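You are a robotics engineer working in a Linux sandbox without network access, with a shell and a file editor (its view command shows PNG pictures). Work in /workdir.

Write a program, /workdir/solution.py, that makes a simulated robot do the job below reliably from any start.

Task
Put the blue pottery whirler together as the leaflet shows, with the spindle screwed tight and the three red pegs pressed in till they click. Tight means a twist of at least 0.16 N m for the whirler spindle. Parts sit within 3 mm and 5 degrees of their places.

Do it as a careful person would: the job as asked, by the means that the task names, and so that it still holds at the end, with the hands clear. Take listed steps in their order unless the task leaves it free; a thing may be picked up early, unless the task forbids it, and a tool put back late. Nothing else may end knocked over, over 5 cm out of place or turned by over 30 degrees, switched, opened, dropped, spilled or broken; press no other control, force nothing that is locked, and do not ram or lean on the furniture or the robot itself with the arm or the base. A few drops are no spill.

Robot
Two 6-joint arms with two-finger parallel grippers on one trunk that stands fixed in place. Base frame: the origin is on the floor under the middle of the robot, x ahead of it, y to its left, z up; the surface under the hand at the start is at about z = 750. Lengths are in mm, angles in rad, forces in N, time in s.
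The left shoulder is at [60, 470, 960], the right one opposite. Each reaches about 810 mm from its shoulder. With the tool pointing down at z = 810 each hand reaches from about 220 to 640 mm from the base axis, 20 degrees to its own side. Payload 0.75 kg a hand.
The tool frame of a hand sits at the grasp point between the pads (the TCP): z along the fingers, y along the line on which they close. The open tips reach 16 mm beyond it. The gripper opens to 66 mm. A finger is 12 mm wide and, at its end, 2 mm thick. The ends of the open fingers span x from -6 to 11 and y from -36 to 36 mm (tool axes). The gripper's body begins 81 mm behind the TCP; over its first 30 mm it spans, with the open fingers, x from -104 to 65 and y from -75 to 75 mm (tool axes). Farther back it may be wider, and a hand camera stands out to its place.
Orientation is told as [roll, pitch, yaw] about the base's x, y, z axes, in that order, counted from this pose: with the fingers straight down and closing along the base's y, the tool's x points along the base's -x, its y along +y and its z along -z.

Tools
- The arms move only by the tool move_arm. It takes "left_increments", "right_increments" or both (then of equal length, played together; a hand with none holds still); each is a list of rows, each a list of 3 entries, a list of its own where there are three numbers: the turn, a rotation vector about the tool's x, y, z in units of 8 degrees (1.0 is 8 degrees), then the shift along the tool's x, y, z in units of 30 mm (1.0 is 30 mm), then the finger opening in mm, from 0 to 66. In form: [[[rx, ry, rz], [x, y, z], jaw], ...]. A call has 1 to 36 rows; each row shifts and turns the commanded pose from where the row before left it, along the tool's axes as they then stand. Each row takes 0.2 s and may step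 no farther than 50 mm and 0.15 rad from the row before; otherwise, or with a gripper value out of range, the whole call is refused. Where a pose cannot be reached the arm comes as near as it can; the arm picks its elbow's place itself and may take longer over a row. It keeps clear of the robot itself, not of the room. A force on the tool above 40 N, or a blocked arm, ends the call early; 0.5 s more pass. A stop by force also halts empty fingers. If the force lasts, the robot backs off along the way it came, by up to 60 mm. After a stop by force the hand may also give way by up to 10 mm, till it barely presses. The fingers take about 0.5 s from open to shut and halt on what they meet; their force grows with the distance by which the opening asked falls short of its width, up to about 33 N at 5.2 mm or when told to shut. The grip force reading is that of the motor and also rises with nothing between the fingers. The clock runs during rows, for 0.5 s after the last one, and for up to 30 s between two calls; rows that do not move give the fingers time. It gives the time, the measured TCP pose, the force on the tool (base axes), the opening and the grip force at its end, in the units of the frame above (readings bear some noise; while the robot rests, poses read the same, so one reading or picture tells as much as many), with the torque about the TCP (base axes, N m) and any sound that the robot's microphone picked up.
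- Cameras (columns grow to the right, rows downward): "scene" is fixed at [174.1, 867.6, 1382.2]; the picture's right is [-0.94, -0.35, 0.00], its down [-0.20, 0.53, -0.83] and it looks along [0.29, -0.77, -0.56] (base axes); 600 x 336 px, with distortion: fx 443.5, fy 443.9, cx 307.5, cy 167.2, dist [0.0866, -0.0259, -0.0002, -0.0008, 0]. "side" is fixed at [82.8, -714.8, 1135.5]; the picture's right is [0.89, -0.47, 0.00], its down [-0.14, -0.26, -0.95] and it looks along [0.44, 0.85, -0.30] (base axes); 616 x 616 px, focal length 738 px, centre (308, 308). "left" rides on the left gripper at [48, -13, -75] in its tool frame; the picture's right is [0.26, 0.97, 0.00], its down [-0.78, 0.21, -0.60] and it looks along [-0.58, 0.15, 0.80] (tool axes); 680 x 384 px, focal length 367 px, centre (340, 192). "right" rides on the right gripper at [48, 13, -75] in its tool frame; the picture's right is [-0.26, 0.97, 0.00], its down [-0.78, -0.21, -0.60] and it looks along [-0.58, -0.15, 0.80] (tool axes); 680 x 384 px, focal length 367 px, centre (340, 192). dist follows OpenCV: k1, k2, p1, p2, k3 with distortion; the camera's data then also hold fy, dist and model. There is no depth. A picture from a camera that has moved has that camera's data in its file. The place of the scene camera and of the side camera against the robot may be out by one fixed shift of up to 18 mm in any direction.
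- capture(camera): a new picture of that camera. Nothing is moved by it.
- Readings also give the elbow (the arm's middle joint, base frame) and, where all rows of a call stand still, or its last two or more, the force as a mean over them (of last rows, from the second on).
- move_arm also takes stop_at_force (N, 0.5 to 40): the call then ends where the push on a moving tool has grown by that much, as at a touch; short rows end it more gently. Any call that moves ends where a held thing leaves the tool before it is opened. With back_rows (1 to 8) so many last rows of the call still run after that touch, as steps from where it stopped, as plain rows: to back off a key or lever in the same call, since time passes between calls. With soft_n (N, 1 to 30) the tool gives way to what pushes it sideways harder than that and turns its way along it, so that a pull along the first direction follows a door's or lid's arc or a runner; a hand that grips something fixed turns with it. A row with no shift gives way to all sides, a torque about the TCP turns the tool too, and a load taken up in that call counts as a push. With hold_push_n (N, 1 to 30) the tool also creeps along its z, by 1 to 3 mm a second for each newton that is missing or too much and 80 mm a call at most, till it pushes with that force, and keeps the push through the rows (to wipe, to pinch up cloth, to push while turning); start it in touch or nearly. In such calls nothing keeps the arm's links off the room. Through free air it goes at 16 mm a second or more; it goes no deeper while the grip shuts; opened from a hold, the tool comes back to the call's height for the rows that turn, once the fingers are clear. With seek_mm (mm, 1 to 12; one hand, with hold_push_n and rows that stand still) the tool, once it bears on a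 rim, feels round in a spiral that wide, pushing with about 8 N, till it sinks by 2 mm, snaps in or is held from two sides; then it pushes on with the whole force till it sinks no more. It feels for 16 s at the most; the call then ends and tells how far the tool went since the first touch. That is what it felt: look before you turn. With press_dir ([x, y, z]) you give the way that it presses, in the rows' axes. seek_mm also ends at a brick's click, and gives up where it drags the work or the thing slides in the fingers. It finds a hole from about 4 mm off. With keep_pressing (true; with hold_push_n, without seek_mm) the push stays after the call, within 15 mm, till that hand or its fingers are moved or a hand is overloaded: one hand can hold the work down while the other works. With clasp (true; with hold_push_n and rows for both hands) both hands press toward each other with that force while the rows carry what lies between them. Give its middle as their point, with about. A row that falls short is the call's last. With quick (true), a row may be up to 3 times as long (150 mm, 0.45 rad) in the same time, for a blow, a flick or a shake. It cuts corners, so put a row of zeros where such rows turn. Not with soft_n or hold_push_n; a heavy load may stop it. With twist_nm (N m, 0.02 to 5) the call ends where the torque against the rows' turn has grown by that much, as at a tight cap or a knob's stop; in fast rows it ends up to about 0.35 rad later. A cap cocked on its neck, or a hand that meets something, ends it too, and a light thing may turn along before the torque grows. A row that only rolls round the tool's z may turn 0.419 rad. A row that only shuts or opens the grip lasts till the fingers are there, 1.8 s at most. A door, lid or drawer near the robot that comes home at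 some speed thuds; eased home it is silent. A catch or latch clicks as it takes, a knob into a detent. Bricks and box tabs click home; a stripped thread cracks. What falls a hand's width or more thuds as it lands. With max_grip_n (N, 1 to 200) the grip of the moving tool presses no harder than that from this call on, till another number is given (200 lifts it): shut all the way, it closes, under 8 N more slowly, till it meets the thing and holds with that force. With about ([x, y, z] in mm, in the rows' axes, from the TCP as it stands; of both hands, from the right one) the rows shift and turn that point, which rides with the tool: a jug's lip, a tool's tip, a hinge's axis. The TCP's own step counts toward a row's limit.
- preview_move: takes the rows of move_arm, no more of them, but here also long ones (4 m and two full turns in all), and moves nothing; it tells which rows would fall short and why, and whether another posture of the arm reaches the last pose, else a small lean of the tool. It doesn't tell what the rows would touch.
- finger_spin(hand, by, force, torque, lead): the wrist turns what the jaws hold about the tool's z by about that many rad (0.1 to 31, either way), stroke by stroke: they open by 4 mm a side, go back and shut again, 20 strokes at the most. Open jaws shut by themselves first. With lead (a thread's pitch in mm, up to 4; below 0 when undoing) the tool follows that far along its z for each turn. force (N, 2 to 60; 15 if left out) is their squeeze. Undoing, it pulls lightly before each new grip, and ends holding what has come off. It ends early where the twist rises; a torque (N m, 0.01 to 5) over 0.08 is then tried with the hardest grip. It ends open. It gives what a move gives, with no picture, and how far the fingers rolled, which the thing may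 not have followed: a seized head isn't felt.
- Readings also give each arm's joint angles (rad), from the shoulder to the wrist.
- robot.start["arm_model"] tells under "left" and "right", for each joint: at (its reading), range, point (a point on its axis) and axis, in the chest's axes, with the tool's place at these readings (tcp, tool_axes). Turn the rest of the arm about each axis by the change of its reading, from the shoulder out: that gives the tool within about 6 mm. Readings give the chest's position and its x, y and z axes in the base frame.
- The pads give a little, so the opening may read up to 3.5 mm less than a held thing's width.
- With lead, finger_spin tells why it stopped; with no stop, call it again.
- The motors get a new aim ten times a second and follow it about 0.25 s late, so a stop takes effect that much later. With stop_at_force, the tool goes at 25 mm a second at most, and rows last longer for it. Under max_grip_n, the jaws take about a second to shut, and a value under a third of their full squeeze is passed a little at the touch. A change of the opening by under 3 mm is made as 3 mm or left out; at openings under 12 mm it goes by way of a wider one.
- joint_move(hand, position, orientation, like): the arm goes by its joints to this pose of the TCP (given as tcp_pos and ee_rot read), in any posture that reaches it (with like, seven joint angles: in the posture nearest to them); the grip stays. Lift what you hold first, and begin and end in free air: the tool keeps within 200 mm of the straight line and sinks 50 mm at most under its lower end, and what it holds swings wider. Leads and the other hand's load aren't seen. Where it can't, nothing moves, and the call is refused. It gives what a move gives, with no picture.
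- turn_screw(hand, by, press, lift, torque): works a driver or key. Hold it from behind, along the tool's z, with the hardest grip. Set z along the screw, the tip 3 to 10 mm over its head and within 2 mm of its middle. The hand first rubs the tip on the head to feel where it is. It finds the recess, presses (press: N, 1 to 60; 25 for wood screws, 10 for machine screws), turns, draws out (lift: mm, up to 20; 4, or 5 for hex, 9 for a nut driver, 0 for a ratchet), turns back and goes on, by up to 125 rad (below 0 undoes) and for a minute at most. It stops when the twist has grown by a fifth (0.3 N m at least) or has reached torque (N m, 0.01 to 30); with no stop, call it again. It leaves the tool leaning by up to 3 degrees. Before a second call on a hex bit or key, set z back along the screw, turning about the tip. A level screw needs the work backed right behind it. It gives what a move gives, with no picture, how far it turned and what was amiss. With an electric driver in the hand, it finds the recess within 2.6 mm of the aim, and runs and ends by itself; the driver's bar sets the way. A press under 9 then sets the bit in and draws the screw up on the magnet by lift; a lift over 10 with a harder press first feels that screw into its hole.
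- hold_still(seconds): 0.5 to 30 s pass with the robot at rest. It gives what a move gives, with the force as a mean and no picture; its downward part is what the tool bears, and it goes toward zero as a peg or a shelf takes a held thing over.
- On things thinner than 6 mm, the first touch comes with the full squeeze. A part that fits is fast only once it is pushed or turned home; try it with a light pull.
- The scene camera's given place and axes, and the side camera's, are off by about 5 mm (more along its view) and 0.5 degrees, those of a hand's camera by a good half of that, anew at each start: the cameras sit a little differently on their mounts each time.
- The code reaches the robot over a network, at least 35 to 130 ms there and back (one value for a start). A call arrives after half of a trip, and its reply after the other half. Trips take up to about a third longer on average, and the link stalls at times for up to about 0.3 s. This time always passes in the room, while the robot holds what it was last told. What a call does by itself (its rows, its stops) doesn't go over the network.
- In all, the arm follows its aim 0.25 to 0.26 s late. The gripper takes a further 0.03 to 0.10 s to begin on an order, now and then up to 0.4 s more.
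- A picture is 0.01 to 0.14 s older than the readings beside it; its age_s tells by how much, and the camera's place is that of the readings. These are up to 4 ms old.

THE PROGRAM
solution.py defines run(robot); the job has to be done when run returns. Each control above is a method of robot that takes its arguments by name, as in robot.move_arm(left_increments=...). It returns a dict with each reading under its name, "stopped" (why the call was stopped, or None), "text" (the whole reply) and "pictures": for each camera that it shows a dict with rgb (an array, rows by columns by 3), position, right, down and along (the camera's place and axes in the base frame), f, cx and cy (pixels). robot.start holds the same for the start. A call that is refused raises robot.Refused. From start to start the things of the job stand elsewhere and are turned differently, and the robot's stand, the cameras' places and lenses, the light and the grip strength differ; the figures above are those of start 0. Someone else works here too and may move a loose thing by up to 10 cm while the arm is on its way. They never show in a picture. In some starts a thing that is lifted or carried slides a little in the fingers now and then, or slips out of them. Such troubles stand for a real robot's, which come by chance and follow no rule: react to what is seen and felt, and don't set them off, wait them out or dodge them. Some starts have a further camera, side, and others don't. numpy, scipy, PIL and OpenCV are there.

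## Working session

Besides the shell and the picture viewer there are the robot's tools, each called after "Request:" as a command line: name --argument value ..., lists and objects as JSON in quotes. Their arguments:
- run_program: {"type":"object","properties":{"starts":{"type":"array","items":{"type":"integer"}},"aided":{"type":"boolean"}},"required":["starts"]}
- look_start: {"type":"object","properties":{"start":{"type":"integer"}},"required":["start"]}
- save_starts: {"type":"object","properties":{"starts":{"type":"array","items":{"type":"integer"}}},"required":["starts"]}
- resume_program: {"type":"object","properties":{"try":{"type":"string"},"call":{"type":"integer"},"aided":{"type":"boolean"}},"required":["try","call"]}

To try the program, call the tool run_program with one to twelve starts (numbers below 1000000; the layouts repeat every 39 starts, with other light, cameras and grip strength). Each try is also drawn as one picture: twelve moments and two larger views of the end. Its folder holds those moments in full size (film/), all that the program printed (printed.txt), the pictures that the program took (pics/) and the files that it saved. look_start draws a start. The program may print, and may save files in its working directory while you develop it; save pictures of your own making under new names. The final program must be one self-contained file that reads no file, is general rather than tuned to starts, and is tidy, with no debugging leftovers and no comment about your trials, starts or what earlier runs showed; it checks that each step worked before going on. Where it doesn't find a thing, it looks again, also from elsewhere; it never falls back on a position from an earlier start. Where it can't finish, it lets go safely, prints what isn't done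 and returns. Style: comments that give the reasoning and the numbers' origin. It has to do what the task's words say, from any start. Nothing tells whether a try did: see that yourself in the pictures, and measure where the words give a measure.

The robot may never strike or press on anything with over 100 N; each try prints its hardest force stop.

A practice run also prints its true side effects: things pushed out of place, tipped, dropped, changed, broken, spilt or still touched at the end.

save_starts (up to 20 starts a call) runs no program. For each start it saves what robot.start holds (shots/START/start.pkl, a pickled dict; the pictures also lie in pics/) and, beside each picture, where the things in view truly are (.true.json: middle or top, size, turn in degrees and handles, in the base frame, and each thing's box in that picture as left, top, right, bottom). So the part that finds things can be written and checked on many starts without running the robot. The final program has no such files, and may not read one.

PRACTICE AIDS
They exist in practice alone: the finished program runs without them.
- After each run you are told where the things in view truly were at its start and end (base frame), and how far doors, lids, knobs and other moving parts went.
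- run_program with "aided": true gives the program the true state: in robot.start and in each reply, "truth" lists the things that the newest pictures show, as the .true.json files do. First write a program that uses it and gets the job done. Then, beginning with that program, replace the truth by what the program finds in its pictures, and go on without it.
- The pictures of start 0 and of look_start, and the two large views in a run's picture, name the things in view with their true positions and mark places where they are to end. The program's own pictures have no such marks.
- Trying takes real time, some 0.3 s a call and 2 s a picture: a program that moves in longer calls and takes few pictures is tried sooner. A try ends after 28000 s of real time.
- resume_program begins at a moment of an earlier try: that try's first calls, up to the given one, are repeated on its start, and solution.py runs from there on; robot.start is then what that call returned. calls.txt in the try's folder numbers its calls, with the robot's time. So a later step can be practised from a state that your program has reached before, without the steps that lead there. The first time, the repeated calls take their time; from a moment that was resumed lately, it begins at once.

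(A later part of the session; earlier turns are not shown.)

```bash
cd /workdir && cat src/p5_arm.py src/p7_plan.py
```

```text
# ---------------------------------------------------------------- arm control

# Measured on the joints: friction holds each one still until its aim is
# DEADBAND away, gravity draws it SAG off its aim, and each new aim lands JITTER
# off at random.
DEADBAND = np.array([5, 12.8, 6.5, 4, 2, 8]) / 1000
SAG = np.array([0, 10, 16, 0, 0, 0]) / 1000
JITTER = 0.003
STIFFNESS = np.array([150, 265, 215, 50, 95, 15]) * 1000.0  # N mm per rad: motor torque against lag.


class Arm(Chain):
    """Drives one arm along joint paths, making up for friction and sag."""

    def __init__(self, robot, name):
        super().__init__(name)
        self.robot, self.name = robot, name
        self.jaw, self.sag, self.deadband = OPEN, SAG, DEADBAND
        self.other = None
        self.clicked = False  # Whether a click has been heard since the last grip.
        self.load = self.hold = None  # What the fingers hold (its pose in the tool's frame), and how.
        self.wood = np.array([0.42, 0.13])  # The table's tints in this camera, till they are measured.
        self.read(robot.start)
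        self.aim, self.adrift = self.q.copy(), True

    def read(self, reply):
        told = shift(reply[self.name + '_tcp_pos'])
        told[:3, :3] = Rotation.from_euler('xyz', reply[self.name + '_ee_rot']).as_matrix()
        self.q = self.untold(told @ FINGERS_DOWN)
        self.width = reply[self.name + '_width']
        self.force, self.twist = np.array(reply[self.name + '_contact_force']), reply[self.name + '_torque'][2]
        self.reply = reply

    def report(self, reply):
        """A resting arm creeps too, so each reply is read for both."""
        self.read(reply)
        self.other.read(reply)
        self.clicked |= any(sound in str(reply.get('heard')) for sound in ('click', 'snap'))

    @property
    def pose(self):
        return self.tool(self.q)

    def rows(self, poses):
        """move_arm rows that lead through these commanded poses."""
        steps = between(np.eye(4), inv(poses[:-1]) @ poses[1:])
        return [[(step[3:] / (8 * DEG)).tolist(), (step[:3] / 30).tolist(), float(self.jaw)] for step in steps]

    def play(self, aims, **options):
        """Send joint aims as rows; tells whether all of them ran."""
        rows = self.rows(self.told(np.array([self.aim, *aims])))
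        for first in range(0, len(rows), 36):
            self.report(self.robot.move_arm(**{self.name + '_increments': rows[first:first + 36]}, **options))
            if self.reply['stopped']:
                self.aim, self.adrift = self.q.copy(), True  # A stop leaves the command about where the arm is.
                return False
        self.aim = np.array(aims[-1])
        return True

    def anchor(self):
        """Rows are only steps from the robot's command, which is about a degree off
        the readings at the start and after a stop. joint_move sets it exactly."""
        self.adrift, told = False, self.told(self.q - SAG)
        orientation = Rotation.from_matrix((told @ inv(FINGERS_DOWN))[:3, :3]).as_euler('xyz')
        self.report(self.robot.joint_move(hand=self.name, position=spot(told).tolist(), orientation=orientation.tolist(),
                                          like=self.reply[self.name + '_joint angles']))
        self.aim, self.sag = self.untold(told), SAG

    def paced(self, start, end, pace):
        """Aims from start to end, at most pace mm and pace / 330 rad apart."""
        fine = self.told(np.linspace(start, end, 20))
        steps = between(fine[:-1], fine[1:])
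        effort = 19 * max(norm(steps[:, :3], axis=1).max(), 330 * norm(steps[:, 3:], axis=1).max()) / pace
        if effort < 3:
            return list(np.linspace(start, end, int(effort) + 2)[1:])
        speeds = np.r_[0.4, np.ones(int(effort)), 0.5, 0.2]  # Ease in and out, so nothing swings.
        return list(start + np.outer(np.cumsum(speeds) / speeds.sum(), end - start))

    def go(self, path, pace, free=True, bend=0.0):
        """Go through these postures (free: touching nothing)."""
        aims, here, aim = [], self.q, self.aim
        for goal in path:
            # A moving joint's aim leads by the deadband; a resting one's sits in its middle.
            way = np.sign(goal - here) * (np.abs(goal - here) > 0.001)
            lead = way * self.deadband - self.sag + bend
            aims += self.paced(aim, goal + lead, pace)
            here, aim = goal, goal + lead
        before = self.q
        if not self.play(aims):
            raise Trouble(self.reply['stopped'])
        if free:
            # What a joint has fallen short by tells its sag and friction in this posture.
            short = np.clip(goal - self.q, -0.012, 0.012)
            stuck = np.abs(self.q - before) < 0.001
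            short = np.where(stuck, way * np.maximum(np.abs(short), 0.004), short)
            self.sag = np.clip(self.sag - 0.38 * short, -0.06, 0.06)
            self.deadband = np.clip(self.deadband + 0.15 * short * way, 0.6 * DEADBAND, 1.7 * DEADBAND)

    def levers(self, point):
        """For each joint, how a point of the tool shifts and turns per rad."""
        return between(self.pose @ shift(point), self.tool(self.q + 1e-4 * np.eye(6)) @ shift(point)) / 1e-4

    def settle(self, goal, point=(0, 0, 0), within=0.7, tries=10, height=1.0, free=True):
        """Inch on till a point of the tool is where goal has it; gives what is left of the way.

        Each joint that is moved adds its jitter, so only those are moved that gain more than
        they risk. A degree of turn counts as half a millimetre, a millimetre of height as height.
        """
        scale, tip = np.diag([1, 1, height] + [0.5 / DEG] * 3), shift(point)
        for attempt in range(tries + 1):
            miss = between(self.pose @ tip, goal @ tip) @ scale
            # Toward the end, one more step is less and less likely to do better.
            if norm(miss) < within * (1 + 2 * (attempt / tries) ** 2) or attempt == tries:
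                return miss
            levers, choices = (self.levers(point) @ scale).T, []
            for chosen in grid(*[(0, 1)] * 6)[1:]:
                steps = np.linalg.lstsq(levers * chosen, miss, rcond=0.02)[0]
                risk = (chosen * (JITTER * norm(levers, axis=0)) ** 2).sum()
                choices.append((norm(miss - levers @ steps) ** 2 + 0.4 * risk, steps))
            self.go([self.q + min(choices, key=lambda choice: choice[0])[1]], 15, free)

    def steer(self, point, step, force):
        """Shift a point of the tool a little by the shoulder, whose jitter is nearly vertical, and the smooth wrist."""
        levers = self.levers(point)[:, :3].T * [0, 1, 0, 1, 1, 0]
        self.go([self.q + np.linalg.pinv(levers, 0.05) @ step], 4, False, self.bend(force, point))

    def grip(self, jaw, rows=3, **options):
        """Set the fingers and give them time."""
        self.jaw = jaw
        return self.play([self.aim] * rows, **options)

    def bend(self, force, point):
        """How far beyond the joints their aims must lie for a point of the tool to push with this force."""
        return self.levers(point)[:, :3] @ force / STIFFNESS

    def roll(self, goal, step, **options):
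        """Turn the wrist's last joint alone to this aim; tells whether it ran unstopped."""
        aims = np.tile(self.aim, (int(abs(goal - self.aim[5]) / step) + 1, 1))
        aims[:, 5] = np.linspace(self.aim[5], goal, len(aims) + 1)[1:]
        return self.play(aims, **options)


# ------------------------------------------------------------ planning grips

class Hold:
    """One way to pinch a part, given in the part's frame; it may be spun about the part's axis.

    The pinched point is at height on that axis, and the tool is tilted about the
    line of the pinch. thickness lies between the pads, each finger stays gap off
    it on the way there, and the tips reach depth beyond it. Where room is short,
    the hand comes in off centre (slide) or across (skew), and the closing fingers
    bring the part round.
    """

    def __init__(self, thickness, gap, depth, height, tilt, slide=0.0, skew=0.0, cost=0.0, lengthwise=0):
        self.thickness, self.pad = thickness, np.array([PAD_X, 0, FINGERTIP - depth])
        self.jaw = thickness + 2 * gap + 0.4 * abs(skew)
        self.cost = cost + 0.25 * abs(slide) + 0.05 * abs(skew)
        pinch = turn(X, np.pi / 2 * lengthwise) @ FINGERS_DOWN @ turn(Y, tilt * DEG) @ shift(-self.pad)
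        self.tool = shift(height * Z) @ pinch
        self.entry = shift(height * Z) @ turn(X, skew * DEG) @ shift(slide * Y) @ pinch

    def suits(self, shape):
        """Whether the fingers miss the rest of the part, on the way in and when shut."""
        way = self.entry @ shift(np.outer([0, -8, -16, -24], Z))
        fingers = [carry(way[:, None], both_fingers(FINGER, self.jaw)), carry(self.tool, both_fingers(FINGER, self.thickness + 4))]
        return min(shape.distance(points).min() for points in fingers) > 0.9


def both_ways(*sizes):
    return np.unique(np.r_[sizes, np.negative(sizes)])


def pin_holds(thickness, gap, depth, heights, cost=0.0):
    """Spindle and pegs lie flat and end upright, so a tool tilted by about 45 degrees to their
    axis is equally far from the vertical at both ends of the way. Larger tilts serve to
    lay them down elsewhere."""
    plain = grid(heights, both_ways(42, 46, 50, 55, 60, 66, 78, 90, 104, 118, 132), [0], [0])
    tilts = both_ways(46, 60, 75, 90, 105, 120, 134)
    awkward = np.r_[grid(heights, tilts, both_ways(gap - 2), [0]), grid(heights[:1], tilts, [0], both_ways(18, 36))]
    return [Hold(thickness, gap, depth, *way, cost + 0.02 * abs(way[0] - heights[0])) for way in np.r_[plain, awkward]]


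def ring_holds(height):
    """On its post a ring is pinched deep; on the table there is room for the very tips only.

    The camera looks 37 degrees off the tool's axis, and places a ring best from straight above.
    """
    return [Hold(38, 7, depth, height, tilt, cost=cost + 0.8 * np.sin((tilt + 37) * DEG) ** 2)
            for depth, cost in ((height + 1.5, 0), (1.7, 1)) for tilt in both_ways(0, 8, 16, 24, 32, 40, 46)]


HOLDS = {
    SPINDLE: pin_holds(16, 8, 4.5, [4, 14, 24]) + pin_holds(34.6, 6, 5, [-20], 1.0),
    PEG: pin_holds(16, 7, 3.2, [5, 11]) + [Hold(42, 6, 3.5, 0, 0, cost=0.5, lengthwise=way) for way in (-1, 1)],
    WASHER: ring_holds(3.5),
    BALL_RING: ring_holds(4.0),
    # The spokes leave room for 8 mm of fingertip beside the hub.
    HEAD: [Hold(42, 10, 7.5, HEAD_TOP, tilt) for tilt in both_ways(0, 4, 8)],
    FOOT: [Hold(48, 8, 4, 37, tilt) for tilt in both_ways(0, 10, 20, 30, 40, 50)],
}
HOLDS = {shape: [hold for hold in holds if hold.suits(shape)] for shape, holds in HOLDS.items()}
LAST_LOOK = shift([14, 0, -70])  # From here, in the frame of a grip, the part shows whole.
DETOUR = 2.5  # The cost of laying a part down and taking it anew, on the scale of effort.


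def effort(arm, tools, jaws, things, askew=0.4):
    """How awkward tool poses are (inf: impossible), with the ways back along the tool and straight up."""
    costs = np.full(tools.shape[:-2], np.inf)
    # Fingers that close askew to the table would scrape it with one tip.
    chosen = (tools[..., 2, 2] < -0.3) & (np.abs(tools[..., 2, 1]) < askew)
    tools, jaws = tools[chosen], np.broadcast_to(jaws, chosen.shape)[chosen]
    if len(tools):
        q = arm.solve(np.array([tools, tools @ shift(-20 * Z), shift(55 * Z) @ tools, tools @ LAST_LOOK]))
        leeway, room = arm.leeway(q).min(0), Room(things)
        least = np.where((leeway > 0) & (np.abs(q - q[0]).max((0, 2)) < 0.7), 7.0, 0.0)
        for postures, opening, reserve in zip(q, (jaws, jaws, jaws, np.full(len(jaws), OPEN)), (0, 0, 3, 3)):
            good = least > 0.6
            if good.any():
                least[good] = np.minimum(least[good], room.clearance(arm, postures[good], opening[good]) - reserve)
        # Hand and things are placed to about 2 mm each, so less than 4 of room is a gamble.
        cost = 0.12 * (7 - least) + 0.45 * np.maximum(4 - least, 0)
        # A nearly stretched arm lands millimetres off its aims.
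        cost += 3 * np.maximum(0.25 - leeway, 0) + 12 * np.maximum(LOWEST[2] + 0.1 - q[:2, :, 2].min(0), 0)
        cost += 3 * np.abs(tools[:, 2, 1]) + 0.15 * np.abs(q[0, :, 3]) + 1.3 * (np.pi - lean(tools)) ** 2
        for shunned in arm.shunned:
            cost += 1.5 * np.exp(-((between(shunned, tools) / np.repeat([10, 0.3], 3)) ** 2).sum(1))
        costs[chosen] = np.where(least > 0.6, cost, np.inf)
    return costs


def best_spins(arm, count, poses, grips, jaws, things, askew=0.4):
    """For each pose of a part and each grip: the least effort, and which of count spins about its axis gives it."""
    spins = turn(Z, around(count))
    costs = effort(arm, poses[:, None, None] @ spins @ np.array(grips)[:, None], np.array(jaws)[:, None], things, askew)
    return costs.min(2), spins[costs.argmin(2)]


def free_places(arms, things, shape, count=20):
    """Poses in which a part could lie free on the table or the board, first those that both hands reach best."""
    room, poses = Room(things), shape.poses(around(12) if shape in (PEG, SPINDLE) else [0.0])[::len(shape.rests)]
    # The table is a rectangle that begins 390 or more in front of the leaflet, so what lies
    # between the things on it is table too.
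    sides = np.concatenate([carry(thing.pose, thing.shape.skin)[:, 1] for thing in things])
    places = grid(room.of(LEAFLET)[0].pose[0, 3] + np.arange(shape.radius - 385, -70, 14),
                  np.arange(sides.min() + shape.radius, sides.max() - shape.radius, 14), [TABLE])
    for board in room.of(BOARD) if shape is not HEAD else []:
        places = np.r_[places, carry(board.pose, grid(spread(120 - shape.radius, 20), [59 - shape.radius], [BOARD_TOP]))]
    poses = shift(places)[:, None] @ poses
    # The room round each pose is taken at the height of the part's top, clear of what it lies on.
    outlines = carry(poses, shape.skin[::4])
    outlines[..., 2] = np.maximum(outlines[..., 2], places[:, 2, None, None] + 14)
    gaps = room.distance(outlines, table=False).min(2) * (room.distance(places + 110 * Z, table=False) > 20)[:, None]
    reach = np.max([apart(places, spot(arm.shoulder)) for arm in arms], 0)
    chosen = []
    for k in np.argsort(reach - 5 * np.minimum(gaps, 30).mean(1)):
        if len(chosen) < count and gaps[k].max() > 12 and (apart(places[k], places[chosen]) > 45).all():
            chosen.append(k)
    return poses[chosen][gaps[chosen] > 12]


def plan(arms, thing, places, now, later):
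    """How to get a part to one of places: arm, hold, its spin, and where to lay the part down first (or None).

    now are the things round it at present, later those when its turn comes.
    """
    def costs(arm, poses, holds, things, grip='tool', askew=0.4):
        grips, jaws = zip(*[(getattr(hold, grip), hold.jaw) for hold in holds])
        return best_spins(arm, 6 if thing.shape is HEAD else 72, poses, grips, jaws, things, askew)

    holds, options = np.array(HOLDS[thing.shape]), []
    own = np.array([hold.cost for hold in holds])
    plain = np.array([np.array_equal(hold.tool, hold.entry) for hold in holds])
    # Holds that differ only in how the hand comes in are alike at the place.
    _, first, alike = np.unique([hold.tool.round(3) for hold in holds], True, True, axis=0)
    alike = alike.ravel()
    puts = {arm: costs(arm, places, holds[first], later)[0].min(0)[alike] + own for arm in arms}
    for arm in arms:
        usable = np.flatnonzero(np.isfinite(puts[arm]))
        if len(usable):
            (take,), (spins,) = costs(arm, thing.pose[None], holds[usable], later, 'entry')
            k = (take + puts[arm][usable]).argmin()
            options.append((take[k] + puts[arm][usable[k]], arm, holds[usable[k]], spins[k], None))
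    if not any(option[0] < 2 + DETOUR for option in options):
        rests = free_places(arms, set(now + later), thing.shape)
        onward = np.full(len(rests), 12.0)  # Even without a way on from there, another place is a gain.
        for arm in arms if len(rests) else []:
            few = np.argsort(puts[arm] + 9 * ~plain)[:6]
            onward = np.minimum(onward, (costs(arm, rests, holds[few], later, askew=0.01)[0] + puts[arm][few]).min(1))
        onward += spot(rests)[:, 2] > TABLE + BOARD_TOP + 4  # From the board a part may roll off.
        for arm in arms if len(rests) else []:
            (take,), (spins,) = costs(arm, thing.pose[None], holds, now, 'entry')
            order = np.argsort(take + own)[:np.isfinite(take).sum()]
            few = order[np.sort(np.unique(alike[order], return_index=True)[1])[:12]]
            if not len(few):
                continue
            totals = (take + own)[few] + costs(arm, rests, holds[few], now, askew=0.01)[0] + onward[:, None] + DETOUR
            where, k = np.unravel_index(totals.argmin(), totals.shape)
            options.append((totals.min(), arm, holds[few[k]], spins[few[k]], rests[where]))
    total, *best = min(options, key=lambda option: option[0], default=[np.inf])
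    TRACE('plan', thing, total, *best)
    if np.isinf(total):
        raise Missing(thing, 'cannot be gripped as it seems to lie')
    return best
```

```bash
cd /workdir && cat src/p6_eyes.py
```

```text
# ------------------------------------------- looking: calibration and search

WORK_AREA = 220, 300  # The parts are laid out up to this far in x and y from a point just right of the foot.


def area(step, *heights):
    """Places all over the stretch that the hands can reach, on the table or this high over it."""
    return grid(np.arange(200, 760, step), np.arange(-400, 580, step), TABLE + np.array(heights or [0]))


def ray(pixel):
    """A pixel's direction in a hand camera's frame."""
    return unit(np.r_[np.array(pixel) - (340, 192), 367.4])


def resting(shape):
    """How well a part's pose is known from the top it rests on, before a fit; the spindle lies at a slant."""
    return doubt({PEG: [10, 10, 1.5, 0.7, 0.7, 15], SPINDLE: [10, 10, 1.5, 5, 5, 15]}.get(shape, [10, 10, 0.7, 0.5, 0.5, 15]))


class Eyes:
    """Moves the hands about to look: calibrates the arms and finds the parts."""

    def __init__(self, robot):
        self.robot, self.room = robot, Room(unknown=HEAD_TOP + 10, wall=540.0)
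        self.left, self.right = self.arms = Arm(robot, 'left'), Arm(robot, 'right')
        self.left.other, self.right.other = self.right, self.left
        self.views = [View(robot.start['pictures'][arm.name], arm) for arm in self.arms]
        self.optics = self.views[0]  # Both cameras are built alike, so any view tells what another would show.
        self.foot, self.work_area = None, area(10).mean(0)
        self.chance = np.random.default_rng(0)

    def travel(self, arm, goal):
        """Take the arm to a posture; the other one waits out of the way."""
        for mover, target in ((arm.other, PARKED), (arm, goal)):
            if np.abs(mover.q - target).max() > (0.06 if mover is not arm else 0.001):
                if mover.adrift and not mover.load and self.room.clearance(mover, mover.q[None], mover.width)[0] > 15:
                    mover.anchor()
                route = self.room.route(mover, target)
                if route is None:
                    raise Trouble(f'no free way for the {mover.name} hand')
                mover.go(*route)

    def look(self, arm):
        view = View(self.robot.capture(camera=arm.name)['pictures'][arm.name], arm)
        self.views = self.views[-30:] + [view]
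        return view

    def stands(self, arm, target, distances, steepest=90, flattest=40, count=1500):
        """Random postures in which the target shows between the open fingertips."""
        pick = self.chance.uniform
        aim = ray((340, 125))
        cameras = (shift(target) @ turn(Z, pick(-np.pi, np.pi, count))
                   @ turn(Y, (90 - pick(flattest, steepest, count)) * DEG) @ shift(np.outer(pick(*distances, count), Z))
                   @ turn(Z, pick(-np.pi, np.pi, count)) @ FINGERS_DOWN @ turn(np.cross(aim, Z)))
        q = arm.solve(cameras @ inv(arm.lens()))
        return q[arm.leeway(q) > 0.03]

    def go_to_best(self, arm, postures, costs, margin=20.0):
        """Go to the cheapest of the postures that is clear and can be got to; an empty hand opens there."""
        order = np.argsort(costs)[:400]
        for first in range(0, len(order), 40):
            batch = postures[order[first:first + 40]]
            for goal in batch[self.room.clearance(arm, batch, OPEN, arm.load) > margin][:4]:
                if self.room.route(arm, goal) is not None:
                    self.travel(arm, goal)
                    if arm.jaw != OPEN and not arm.load:
                        arm.grip(OPEN)
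                    return True
        return False

    # The fingertips give each camera's place on its hand, and the foot, seen from
    # several sides, gives the joints' zeros: in truth it stays where it is.

    def see_fingers(self, arm, view):
        """The middle of the open fingertips in the camera's frame."""
        view.free[:] = 1
        guess = best_poses([view], OpenFingers, view.tool[None], grid(*[spread(12, 2)] * 3), 1.5, 1)[0][1]
        fit = Fit(OpenFingers, guess, [view], doubt([5, 5, 5, 0.3, 0.3, 0.3]), 2)
        if fit.match < 0.5:
            return None
        arm.error[6:9] += (spot(view.tool) - spot(fit.pose)) @ view.tool[:3, :3]
        return carry(inv(view.camera) @ fit.pose, FINGERTIP * Z[None])[0]

    def see_foot(self, view):
        """The foot's fit in a view whose place may still be centimetres off, or None."""
        loose = doubt([30, 30, 30, 5, 5, 0.1])
        fits = [Fit(FOOT, pose, [view], loose, 6)
                for height in (-20, -7, 7, 20) for _, pose in scan([view], [view.free], FOOT, area(6, height), 6)[:1]]
        fits = [fit for fit in fits if fit.match > 0.4 and fit.tint > 0.45 and fit.visible > 0.45]
        if not fits:
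            return None
        # The dome's outline fits nearly as well at other tilts, so those are tried too.
        best = max(fits, key=lambda fit: fit.match * fit.visible ** 0.3)
        fits = [Fit(FOOT, nudge(best.pose, np.r_[0, 0, 0, tilt]), [view], loose, 4) for tilt in circle(3 * DEG, 0, 4)]
        best = max(fits + [best], key=lambda fit: fit.match)
        return best if best.match > 0.68 else None

    def adjust(self, tips, sightings):
        """Least squares for both arms' errors and the foot's place; gives the covariance and each sighting's misfit."""
        size = len(ERROR_SIZES)
        scales = np.r_[ERROR_SIZES, ERROR_SIZES, 100, 100]
        owners, q, seen, weights = (np.array(column) for column in zip(*sightings))

        def misfits(state):
            values, rows, feet = state * scales, [state[:-2]], seen.copy()
            for arm, error in zip(self.arms, (values[:size], values[size:-2])):
                if tips[arm] is not None:
                    rows.append((carry(arm.lens(error), tips[arm][None])[0] - FINGERTIP * Z) / 0.35)
                if arm in owners:
                    feet[owners == arm] = arm.camera(q[owners == arm], error) @ seen[owners == arm]
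            off = np.c_[spot(feet) - np.r_[values[-2:], TABLE], -feet[:, 1, 2], feet[:, 0, 2]]
            return np.concatenate(rows + [(weights @ off[..., None]).ravel()])

        state = np.r_[self.left.error, self.right.error, self.foot.middle[:2]] / scales
        for _ in range(5):
            misfit = misfits(state)
            slopes = np.array([misfits(state + 1e-4 * step) - misfit for step in np.eye(len(state))]).T / 1e-4
            trust = 1 / (1 + (misfit / 4) ** 2)  # A poor sighting must not drag the rest along.
            covariance = inv(slopes.T @ (slopes * trust[:, None]) + 1e-6 * np.eye(len(state)))
            state -= covariance @ slopes.T @ (trust * misfit)
        values = state * scales
        self.left.error, self.right.error = values[:size], values[size:-2]
        self.foot.pose = shift(np.r_[values[-2:], TABLE])
        return covariance * np.outer(scales, scales), norm(misfit[-5 * len(q):].reshape(-1, 5), axis=1)

    def telling_stands(self, arm, covariance):
        """Postures to see the foot from, and how little each would tell about this arm."""
        size = len(ERROR_SIZES)
        own = np.r_[np.arange(size) + (size if arm is self.right else 0), -2, -1]
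        q = self.stands(arm, self.foot.middle, (215, 400), flattest=28, count=5000)[:500]
        seen = inv(arm.camera(q)) @ self.foot.pose
        slopes = [between(self.foot.pose, arm.camera(q, arm.error + 1e-3 * step) @ seen) / 1e-3 / step.sum()
                  for step in np.diag(ERROR_SIZES)]
        slopes = np.stack(slopes + [np.tile(-axis, (len(q), 1)) for axis in np.eye(6)[:2]], 2)
        noise = np.outer(norm(spot(seen), axis=1) / 250, [0.4, 0.4, 0.6, 0.3 * DEG, 0.3 * DEG])
        slopes = slopes[:, :5] / noise[..., None]
        gain = np.linalg.slogdet(np.eye(5) + slopes @ covariance[np.ix_(own, own)] @ slopes.transpose(0, 2, 1))[1]
        return q, 0.15 * np.abs(q - arm.q).max(1) - gain

    def calibrate(self):
        self.learn_wood()
        tips = {arm: self.see_fingers(arm, view) for arm, view in zip(self.arms, self.views)}
        for _ in range(3):
            self.learn_wood()
            self.find_foot()
            if self.sight_foot(tips):
                return self.learn_wood()
            # Sightings that keep disagreeing mean that the foot was moved meanwhile.
            self.views = [self.look(arm) for arm in self.arms]
            for arm in self.arms:
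                arm.error = np.r_[np.zeros(6), arm.error[6:9], np.zeros(9)]
        raise Trouble('the arms could not be calibrated on the foot')

    def sight_foot(self, tips, wanted=8):
        """Gather sightings till each arm has enough that agree; tells whether it has."""
        sightings, covariance = [], np.diag(np.r_[ERROR_SIZES, ERROR_SIZES, 30, 30] ** 2)
        for _ in range(3 * wanted + 2):
            counts = {arm: sum(sighting[0] is arm for sighting in sightings) for arm in self.arms}
            arm = self.right if counts[self.right] < wanted else self.left
            if counts[arm] >= wanted:
                return True
            # At first the hand may be 30 mm from where it seems to be.
            if not self.go_to_best(arm, *self.telling_stands(arm, covariance), margin=45 if counts[arm] < 2 else 22):
                break
            view = self.look(arm)
            fit = self.see_foot(view)
            if fit:
                sightings.append((arm, view.q, inv(view.camera) @ fit.pose, self.weights(fit, view)))
                covariance, misfits = self.adjust(tips, sightings)
                TRACE('calib', arm, fit, misfits.max())
                if counts[arm] >= 4 and misfits.max() > 7:  # Five errors of size 1 make about 2.2.
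                    del sightings[misfits.argmax()]
                    covariance, _ = self.adjust(tips, sightings)
        return False

    @staticmethod
    def weights(fit, view):
        """What turns a sighting's errors in place and tilt into independent ones of size 1."""
        # Edges are good to about half a pixel; the joints' readings to 0.15 mm and 0.05 degrees.
        covariance = inv(fit.knowledge / 0.5 ** 2 + doubt([30, 30, 30, 5, 5, 0.1]))[:5, :5]
        sight = spot(fit.pose) - view.eye
        covariance[:3, :3] += (0.15 ** 2 + (0.05 * DEG * norm(sight)) ** 2) * np.eye(3) + np.outer(sight, sight) / 1e6
        covariance[3:, 3:] += (0.15 * DEG) ** 2 * np.eye(2)
        return inv(np.linalg.cholesky(covariance))

    def learn_wood(self):
        """Bring the views up to date, and take the table's colour in each camera from them."""
        for view in self.views:
            view.place()
        for arm in self.arms:
            tints = np.hstack([view.wood() for view in self.views if view.arm is arm])
            if tints.shape[1] > 50:
                arm.wood = np.median(tints, 1)

    def find_foot(self):
        """The foot roughly, from the newest pictures or else from further ones."""
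        self.room.things, self.room.wall = [], 540.0
        views = self.views
        for _ in range(14):
            fits = [fit for fit in map(self.see_foot, views) if fit]
            if fits:
                place = spot(max(fits, key=lambda fit: fit.match * fit.visible).pose)
                self.foot = Thing(FOOT, shift(np.r_[place[:2], TABLE]))
                # The leaflet cannot stand nearer than the foot's far rim.
                self.room.things, self.room.wall, self.work_area = [self.foot], place[0] + 80, place - 40 * Y
                return
            views = [self.explore(self.views, area(10), self.work_area)]
        raise Trouble('the foot is nowhere to be seen')

    def explore(self, views, wanted, centre):
        """Take the picture that shows most of those wanted places which the views have not, first near centre."""
        def shown(camera, mask):
            # A place counts only if a part on it would show whole, from near and steep enough.
            local = carry(inv(camera), wanted + 10 * Z)
            inland = cv2.distanceTransform(np.pad(mask[1:-1, 1:-1], 1), cv2.DIST_L2, 3)
            room = self.optics.look_up(inland, self.optics.pixels(local)) * local[..., 2] / self.optics.focal
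            distance = norm(local, axis=-1)
            return np.clip(room / 30, 0, 1) * (distance < 500) * (spot(camera)[..., 2:] - TABLE > 0.6 * distance)

        large = [thing for thing in self.room.things if thing.shape in (FOOT, HEAD, LEAFLET)]
        need = (Room(large).distance(wanted + 20 * Z, table=False) > 0) / (1 + (apart(wanted, centre) / 400) ** 2)
        need *= np.where((np.abs(wanted - self.work_area)[:, :2] < WORK_AREA).all(1), 1, 0.03)
        for view in views:
            bare = view.look_up(view.beside(large), view.project(wanted + 10 * Z))
            need *= 1 - (0.2 + 0.55 * bare) * shown(view.camera, view.free)
        options = []
        for arm in self.arms:
            targets = wanted[self.chance.choice(len(wanted), 2000, p=(need + 1e-9) / (need + 1e-9).sum())]
            q = self.stands(arm, targets, (300, 440), flattest=45, count=2000)[:150]
            if len(q):
                cameras = arm.camera(q)
                gain = shown(cameras, self.optics.between_fingers(arm)) @ need
                for view in views[-3:]:  # Only views from different sides tell a part's height.
                    gain *= 1 - 0.4 * np.exp(-(norm(spot(cameras) - view.eye, axis=1) / 130) ** 2)
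                # A hand that holds something is better left at rest.
                options.append((-gain / (1 + 0.05 * np.abs(q - arm.q).max(1) + 2 * bool(arm.load)), q, arm))
        for costs, q, arm in sorted(options, key=lambda option: option[0].min()):
            if self.go_to_best(arm, q, costs):
                return self.look(arm)
        raise Trouble('no place to look from')

    def find_leaflet(self):
        places = grid(self.foot.middle[0] + np.arange(80, 340, 8), np.arange(-250, 450, 12), [TABLE])
        poses = turn(Z, SHEET.headings) @ LEANING
        for _ in range(4):
            guess = best_poses(self.views, SHEET, poses, places, 7, 1)[0][1]
            fit = Fit(SHEET, guess, self.views, doubt([20, 20, 1, 0.5, 0.5, 5]), 10)
            TRACE('leaflet', fit)
            if fit.match > 0.4 and fit.tint > 0.45:
                self.room.things.append(Thing(LEAFLET, fit.pose))
                return
            self.explore([], places[places[:, 0] < self.foot.middle[0] + 230][::5], self.foot.middle)
        raise Trouble('the leaflet is nowhere to be seen')

    def search(self, shape, views, places, count):
        """Up to count new parts of this shape that two or more of the views agree on."""
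        known = [thing for thing in self.room.things if thing.shape is not BOARD]
        hiding = [] if shape in THICKNESS else known
        masks = [view.beside(hiding) for view in views]
        step, levels, candidates = STEPS[shape], np.unique(places[:, 2]), []
        guesses = []
        for score, guess in scan(views, masks, RIM if shape is HEAD else shape, places, step):
            if score > 0.45 and all(norm((spot(guess) - spot(other)) / [14, 14, 6]) > 1 for other in guesses):
                guesses.append(guess)
        guesses = guesses[:2 + (count + 1) * len(levels)]
        # Which way round a pin lies shows only in the finer search.
        if shape in (PEG, SPINDLE):
            guesses += [guess @ (END_FOR_END if shape is PEG else turn(X, np.pi)) for guess in guesses]
        for guess in guesses:
            body = carry(guess, shape.skin)
            best = showing_best(views, masks, body, 3)
            if len(best) < 2:
                continue
            # The search is done again, finer, in the views that show just this place.
            headings = shape.headings
            if shape in (PEG, SPINDLE):
                headings = np.arctan2(guess[1, 2], guess[0, 2]) + spread(10, 5) * DEG
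            place = np.r_[spot(guess)[:2], levels[np.abs(levels - body[:, 2].min()).argmin()]]
            score, guess = best_poses(best, shape, shape.poses(headings), place + grid(*[spread(3 * step, 2)] * 2, [0]), 1.8, 1)[0]
            fit = Fit(shape, guess, [view.past(hiding) for view in best], resting(shape))
            # The cameras' places are a little off; a part that nearly rests on its top does rest on it.
            off = between(guess, fit.pose)
            rests = abs(off[2]) < 3.2 and abs(lean(fit.pose) - lean(guess)) < 4 * DEG
            thing = Thing(shape, nudge(guess, off * [1, 1, 0, 0, 0, 1]) if rests else fit.pose, fit.match)
            # Someone may have moved it meanwhile, so the newest picture of the place must agree.
            latest = Fit(shape, fit.pose, [max(showing_best(views, masks, body, 8), key=views.index).past(hiding)], resting(shape))
            TRACE('search', score, fit, len(best), rests, latest)
            if fit.match > 0.42 and score + fit.match > 1.12 and fit.tint > 0.5 and latest.match + latest.tint > 0.8:
                candidates.append((score + fit.worth, thing))
        found = []
        # A part also fits fairly well a little farther along the line of sight, so the best fits go first.
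        for _, thing in sorted(candidates, key=lambda candidate: -candidate[0]):
            if all(other.distance(carry(thing.pose, shape.skin)).min() > -4 and norm(other.middle - thing.middle) > 14
                   and (other.shape is not shape or shape not in THICKNESS or apart(other.middle, thing.middle) > 30)
                   for other in known + found):
                found.append(thing)
        return found[:count]

    def search_fallen(self, shape, views, places):
        """The best fit of a part that lies on a known thing, leans or stands on end, its middle near places; or None."""
        known = Room([thing for thing in self.room.things if thing.shape is not LEAFLET])
        # Known parts of its own kind would lend it their colour and edges.
        twins = [thing for thing in known.things if thing.shape is shape or {shape, thing.shape} <= set(THICKNESS)]
        views = [view.past(twins) for view in views]
        masks, step, fits = [view.free for view in views], STEPS[shape] + 1, []
        gaps = np.minimum(known.distance(places, table=False), places[:, 2] - TABLE)
        places = places[(gaps > 0.35 * (shape.high - shape.low).min()) & (gaps < shape.radius)]
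        for _, guess in scan(views, masks, RIM if shape is HEAD else shape, places, step, fallen=True)[:16]:
            best = showing_best(views, masks, carry(guess, shape.skin), 3)
            middle = carry(guess, shape.middle[None])[0]
            if len(best) < 2 or any(norm(thing.middle - middle) < 11 for thing in known.things):
                continue
            spins = turn(Z, {HEAD: HEAD.headings[::2], SPINDLE: around(24)[:4]}.get(shape, [0.0]))
            tilts = turn(np.r_[[0 * Z], circle(7 * DEG, 0, 6)])
            poses = (guess @ shift(shape.middle) @ tilts[:, None] @ spins @ shift(-shape.middle)).reshape(-1, 4, 4)
            _, guess = best_poses(best, shape, poses, grid(*[spread(step, step / 2)] * 3), 1.5, 1)[0]
            fit = Fit(shape, guess, best, doubt([10, 10, 10, 15, 15, 15]))
            body = carry(fit.pose, shape.skin)
            gap = min(known.distance(body, table=False).min(), body[:, 2].min() - TABLE)
            TRACE('fallen', fit, gap)
            # It has to touch what bears it, and cannot be sunk in it.
            if -4 < gap < 5 and fit.tint > 0.5 and fit.visible > 0.5:
                fits.append(fit)
        return max(fits, key=lambda fit: fit.match, default=None)

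    def find_board(self, ring, views):
        """The board's pose, from a ring that sits on one of its posts; or None."""
        poses = (turn(Z, BOARD.headings)[:, None] @ shift(-POSTS)).reshape(-1, 4, 4)
        place = np.r_[spot(ring.pose)[:2], TABLE + POST_TOP]
        views = showing_best(views, [view.free for view in views], place + circle(60, 0, 12), 4)
        scores = np.mean([view.rate(BOARD, poses, place[None], 3)[:, 0] for view in views], 0)
        fits = [Fit(BOARD, shift(place) @ poses[k], views, resting(BOARD), 4) for k in np.argsort(-scores)[:5]]
        fit = max(fits, key=lambda fit: fit.match)
        TRACE('board', scores.max(), fit)
        return fit.pose if fit.match > 0.35 else None

    def survey(self):
        """Look about till every part is found."""
        room = self.room
        if not room.of(LEAFLET):
            self.find_leaflet()
        for attempt in range(10):
            for _ in range(3):
                self.explore(self.views, area(12), self.work_area)
            # Older pictures are at odds with newer ones if something was moved.
            views = self.views[-9:] if attempt % 3 == 2 else self.views
            for shape, count in PARTS.items():
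                heights = [0] if shape not in THICKNESS else [POST_TOP] if attempt < 2 else RING_LEVELS
                if len(room.of(shape)) < count:
                    room.things += self.search(shape, views, area(STEPS[shape], *heights), count - len(room.of(shape)))
            for ring in filter(on_post, room.things):
                pose = None if room.of(BOARD) else self.find_board(ring, views)
                room.things += [] if pose is None else [Thing(BOARD, pose)]
            if room.of(BOARD) and all(len(room.of(shape)) == count for shape, count in PARTS.items()):
                room.unknown = 25.0
                return
        raise Lost('not all parts could be found')

    def look_for(self, shape, heights, near, tall=HEAD_TOP, fallen=False):
        """Look about, round near and then farther, for one more part of this shape; gives its pose and the views."""
        views, unknown, wanted, resting_on = [], self.room.unknown, area(12), area(STEPS[shape], *heights)
        for board in self.room.of(BOARD) if shape in (PEG, SPINDLE) else []:
            resting_on = np.r_[resting_on, resting_on[board.distance(resting_on + 9 * Z) < 0] + BOARD_TOP * Z]
        self.room.unknown = tall + 10
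        try:
            for turn_number, reach in enumerate((125, 125, 125, 220, 400, 900, 900)):
                for _ in range(2 if reach < 300 else 4):
                    views.append(self.explore(views, wanted[apart(wanted, near) < reach], near))
                found = self.search(shape, views, resting_on[apart(resting_on, near) < reach], 1)
                # A part that fits its usual rests badly or not at all may have come to lie aslant.
                if fallen and (found[0].match < 0.6 if found else turn_number):
                    centre, radius, least = ((found[0].middle, 35, found[0].match) if found else
                                             (near, min(reach, 260), 0.62 - 0.03 * turn_number))
                    places = area(STEPS[shape] + 1, *np.arange(4, 150, STEPS[shape] + 1))
                    fit = self.search_fallen(shape, views, places[apart(places, centre) < radius])
                    found = [fit] if fit and fit.match > least else found
                if found:
                    return found[0].pose, views
        finally:
            self.room.unknown = unknown
        raise Lost(f'the {shape.name} is nowhere to be seen')


def on_post(thing):
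    return thing.shape in THICKNESS and abs(spot(thing.pose)[2] - TABLE - POST_TOP) < 3.5 and lean(thing.pose) < 5 * DEG


PARTS = {HEAD: 1, PEG: 3, WASHER: 2, BALL_RING: 1, SPINDLE: 1}
STEPS = {FOOT: 6, HEAD: 5, SPINDLE: 4, PEG: 3, WASHER: 3, BALL_RING: 3}  # The search's grid for each part.
RING_LEVELS = [0, BOARD_TOP, POST_TOP]
```

```bash
cd /workdir && cat src/p8_hands.py
```

```text
# ------------------------------------------------------ taking and laying down

ASTRAY = 5.5  # A load that is this far beside where it was aimed has slid off, not in.


class Hands(Eyes):
    """Takes parts up, lowers them onto things and lets them go."""

    def line(self, arm, goal, pace=20.0, **options):
        """Move the tool straight to a pose."""
        start = arm.pose
        step = between(start, goal)
        shares = np.linspace(0, 1, 2 + int(norm(step[:3]) / 28))[1:]
        arm.go(arm.solve(nudge(start, np.outer(shares, step))), pace, **options)

    def besides(self, thing):
        return [other for other in self.room.things if other is not thing]

    @staticmethod
    def refit(thing, view, reach=8.0, turns=(0.0,), prior=None):
        """Fit a standing or lying part to a new view, near where it was."""
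        poses = nudge(thing.pose, np.outer(turns, np.eye(6)[5]))
        offsets = grid(spread(reach, 1.3), spread(reach, 1.3), [0])
        guess = best_poses([view], thing.shape, poses, offsets, 1.2, 1)[0][1]
        return Fit(thing.shape, guess, [view], resting(thing.shape) if prior is None else prior, 2)

    def grasp(self, arm, thing, hold, spin):
        """Look at a part from close by and grip it."""
        arm.jaw = OPEN
        arm.shunned.append(thing.pose @ spin @ hold.entry)  # Till it has worked.
        self.travel(arm, arm.solve(thing.pose @ spin @ hold.entry @ LAST_LOOK))
        turns = spread(12, 6) * DEG if thing.shape in (PEG, SPINDLE, HEAD) else [0.0]
        view = self.look(arm).past([peg for peg in self.room.of(PEG) if peg is not thing])
        fit = self.refit(thing, view, turns=turns)
        TRACE('before', thing, fit)
        if thing.shape is PEG and self.refit(Thing(PEG, fit.pose @ END_FOR_END), view, 2).worth > fit.worth:
            raise Missing(thing, 'seems to lie the other way round')
        if fit.match < 0.5 or fit.tint < 0.45:
            raise Missing(thing)
        thing.pose = fit.pose if thing.shape is HEAD else aligned(fit.pose, thing.pose)
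        goal = thing.pose @ spin @ hold.entry
        arm.jaw = hold.jaw
        self.line(arm, goal @ shift(-18 * Z))
        miss = arm.settle(goal @ shift(-14 * Z), hold.pad, 1.3)
        TRACE('near', miss[:3])
        self.line(arm, goal @ shift(-1 * Z), 8, free=False)
        miss = arm.settle(goal, hold.pad, 1.3, tries=4, free=False)
        TRACE('at', miss[:3], arm.force)
        if norm(miss[:3]) > 4.5:
            raise Trouble(f'the fingers are held up on their way to the {thing.shape.name}')
        arm.grip(0, 4)
        TRACE('gripped', arm.width, between(arm.pose, goal)[:3], arm.force)
        self.room.things.remove(thing)
        # Where the hand has missed its aim, the part lies off it the other way, except between the pads.
        off = spot(inv(arm.pose) @ goal) * [1, 0, 1]
        arm.load, arm.hold, arm.bare_sag = Thing(thing.shape, shift(off) @ inv(spin @ hold.tool)), hold, arm.sag
        arm.load.part, arm.clicked = thing, False
        if not self.holds(arm):
            self.let_go(arm, thing.pose)
            raise Missing(thing, 'is not between the fingers')
        arm.shunned.pop()

    def take(self, arm, thing, hold, spin):
        self.grasp(arm, thing, hold, spin)
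        self.line(arm, shift(55 * Z) @ arm.pose)
        TRACE('lifted', arm.width, arm.force, arm.sag * 1000)
        self.check_grip(arm)

    @staticmethod
    def holds(arm):
        # The pads give by up to 3.5, and a hexagon may turn from its corners onto its flats.
        return -7 < arm.width - arm.hold.thickness < 3.5

    def check_grip(self, arm):
        if not self.holds(arm):
            raise Trouble(f'the {arm.load.shape.name} has slipped')

    def see_load(self, arm, view):
        """Fit the held part to a view; tells whether it has moved. It can only slide or swing between the pads."""
        load, pad, views = arm.load, arm.hold.pad, [view]
        swings = view.tool @ shift(pad) @ turn(Y, spread(20, 4) * DEG) @ shift(-pad) @ load.pose
        rolls = turn(Z, spread(30, 10) * DEG if load.shape is SPINDLE else [0.0])
        offsets = grid(spread(9, 1), [0], spread(7.5, 1.5)) @ view.tool[:3, :3].T
        if load.shape is PEG:
            # Seen end on, a peg is easily mixed up with the bosses and pegs behind it, so its red edges count twice.
            alone = view.past(self.room.of(PEG), load=False)
            views = [alone, alone.only('red')]
        pinched = doubt([3, 0.5, 3, 1, 6, 1], view.tool)
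        fits = [Fit(load.shape, guess, views, pinched, 1.5)
                for _, guess in best_poses(views, load.shape, (swings[:, None] @ rolls).reshape(-1, 4, 4), offsets, 0.8, 5)]
        # Mostly it sits as before, so a fit that asks for a change has to be the better by that much.
        before = view.tool @ load.pose
        fits.append(Fit(load.shape, before, views, doubt([0.02] * 6), 1.5))
        fit = max(fits, key=lambda fit: fit.worth - norm(between(before, fit.pose) / np.repeat([100, 2], 3)))
        TRACE('load', load, inv(view.tool) @ fit.pose, fit)
        if load.shape is PEG and Fit(PEG, fit.pose @ END_FOR_END, views, pinched, 2.5).worth > fit.worth + 0.05:
            load.pose = load.pose @ END_FOR_END
            raise Trouble('the peg is held the wrong way round')
        if fit.match < 0.45 or (load.shape is PEG and fit.tint < 0.75):
            raise Trouble(f'the {load.shape.name} does not lie in the fingers as it should')
        load.pose = view.load.pose = inv(view.tool) @ fit.pose
        return norm(spot(fit.pose) - spot(before)) > 2.5 or fit.pose[:3, 2] @ before[:3, 2] < np.cos(4 * DEG)

    def best_put(self, arm, places):
        """The one of places that the load is best put at, spun as suits the hand."""
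        count = 3 if arm.load.shape is HEAD else 72
        costs, spins = best_spins(arm, count, places, [inv(arm.load.pose)], [arm.hold.jaw], self.room.things)
        if np.isinf(costs.min(initial=np.inf)):
            raise Trouble(f'no way to put the {arm.load.shape.name} down')
        return places[costs.argmin()] @ spins[costs.argmin(), 0]

    @staticmethod
    def hover(arm, place, point, within):
        """Bring a point of the load to where place has it, or a little over or under."""
        miss = arm.settle(place @ inv(arm.load.pose), carry(arm.load.pose, point[None])[0], within, height=0.35)
        TRACE('hover', miss)

    @staticmethod
    def feel_in(arm, place, point):
        """Lower a point of the load plumb into an opening that it meets at place; gives its offset from there.

        Where the rim holds it up, it feels round in a spiral with a push of a few newtons;
        about 7 N would swing it in the pads. Under a push the arm slides outward more readily
        than inward, so it starts a millimetre toward its shoulder.
        """
        held, inward = carry(arm.load.pose, point[None]), unit((spot(arm.shoulder) - spot(place)) * [1, 1, 0])

        def offset():
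            return (carry(arm.pose, held) - carry(place, point[None]))[0]

        here, plumb, stalls, probes = offset(), inward, 0, 0
        # The spindle comes to rest on its thread, only 2 deep.
        while here[2] > -4.5 and norm(here[:2]) < ASTRAY and stalls < {SPINDLE: 3, PEG: 7}.get(arm.load.shape, 12):
            probe = (0.9 + 0.17 * probes) * carry(turn(Z, 150 * DEG * (stalls - 1)), inward[None])[0] * bool(probes)
            across = (plumb + probe - here) * [1, 1, 0]
            push = (1.5 + 0.15 * stalls) * bool(stalls)
            arm.steer(held[0], across - (1.5 if stalls else 3) * Z, push * (unit(probe) - Z))
            before, here = here, offset()
            if here[2] > before[2] - 0.6:
                stalls, probes = stalls + 1, probes + (here[2] < 3)
            elif probes:
                plumb, probes = here if here[2] < -0.5 else plumb, 0
            TRACE('dip', here, probe[:2], arm.force, arm.width)
        return here

    def lower(self, arm, place, low, step=4.0):
        """Step the load straight down till it is at low over its place or sinks no more; gives its height."""
        def height():
            return spot(arm.pose @ arm.load.pose)[2] - spot(place)[2]

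        stalls = 0
        while height() > low and stalls < 3:
            before = height()
            # A stalled step is repeated a little longer, which pushes a few newtons harder.
            aim = max(before - step, low - 2) - 1.5 * stalls
            self.line(arm, shift(aim * Z) @ place @ inv(arm.load.pose), 10, free=False)
            stalls = stalls + 1 if height() > before - 0.7 else 0
            TRACE('lower', spot(arm.pose @ arm.load.pose) - spot(place), arm.force, arm.width, arm)
        return height()

    def let_go(self, arm, pose):
        """Open the fingers, note the part at pose, and back off along the tool."""
        thing, tool = arm.load.part, arm.pose
        arm.grip(arm.hold.jaw, 4)
        thing.pose, arm.load, arm.sag = pose, None, arm.bare_sag
        self.room.things.append(thing)
        TRACE('released', between(tool, arm.pose)[:3])
        self.line(arm, tool @ shift(-24 * Z), 12)
        arm.jaw = OPEN
        self.line(arm, tool @ LAST_LOOK)

    def lay_down(self, arm, rests):
        """Lay the load on the table, in the handiest of these poses."""
        on_table = rests[spot(rests)[:, 2] < TABLE + BOARD_TOP]  # From the board a part may roll off.
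        # Where the fingertips reach below the part, it has to fall the last bit.
        for choice, fall in ((on_table, 0), (rests, 0), (on_table, 7), (rests, 7)):
            try:
                rest = self.best_put(arm, shift(fall * Z) @ choice)
                break
            except Trouble:
                pass
        else:
            raise Trouble(f'no place to lay the {arm.load.shape.name} down')
        arm.shunned.append(rest @ inv(arm.load.pose))
        self.travel(arm, arm.solve(shift(50 * Z) @ rest @ inv(arm.load.pose)))
        self.line(arm, shift(14 * Z) @ rest @ inv(arm.load.pose))
        self.lower(arm, rest, 0.0, 7)
        arm.shunned.pop()
        off = spot(arm.pose @ arm.load.pose) - spot(rest)
        self.let_go(arm, shift(np.r_[off[:2], -fall]) @ rest)

    def empty(self, arm):
        """Lay down whatever the hand still holds; how that sits in the fingers is no longer sure."""
        if arm.load:
            self.lay_down(arm, shift(2 * Z) @ free_places(self.arms, self.room.things, arm.load.shape))

    def back_off(self, arm):
        """After trouble, draw a hand back into the open; gives the part that has slipped out of it, if any."""
        arm.grip(arm.jaw, 2)
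        gone = None
        if arm.load and (arm.width < 3 or arm.load.shape is FOOT):
            gone, held = arm.load.part, arm.pose @ arm.load.pose
            gone.pose = shift(spot(held) - spot(gone.pose)) @ gone.pose
            arm.load, arm.sag = None, arm.bare_sag
        if not arm.load and arm.jaw == 0:
            arm.grip(min(arm.width + 14, OPEN))
        for _ in range(2):
            if self.room.clearance(arm, arm.q[None], arm.width, arm.load)[0] < 14:
                # A load may be on the shaft or in a hole; empty fingers leave the way they came.
                goal = shift(40 * Z) @ arm.pose if arm.load else arm.pose @ shift(-35 * Z)
                if arm.leeway(arm.solve(goal)) > -0.1:
                    self.line(arm, goal, 12)
        return gone
```

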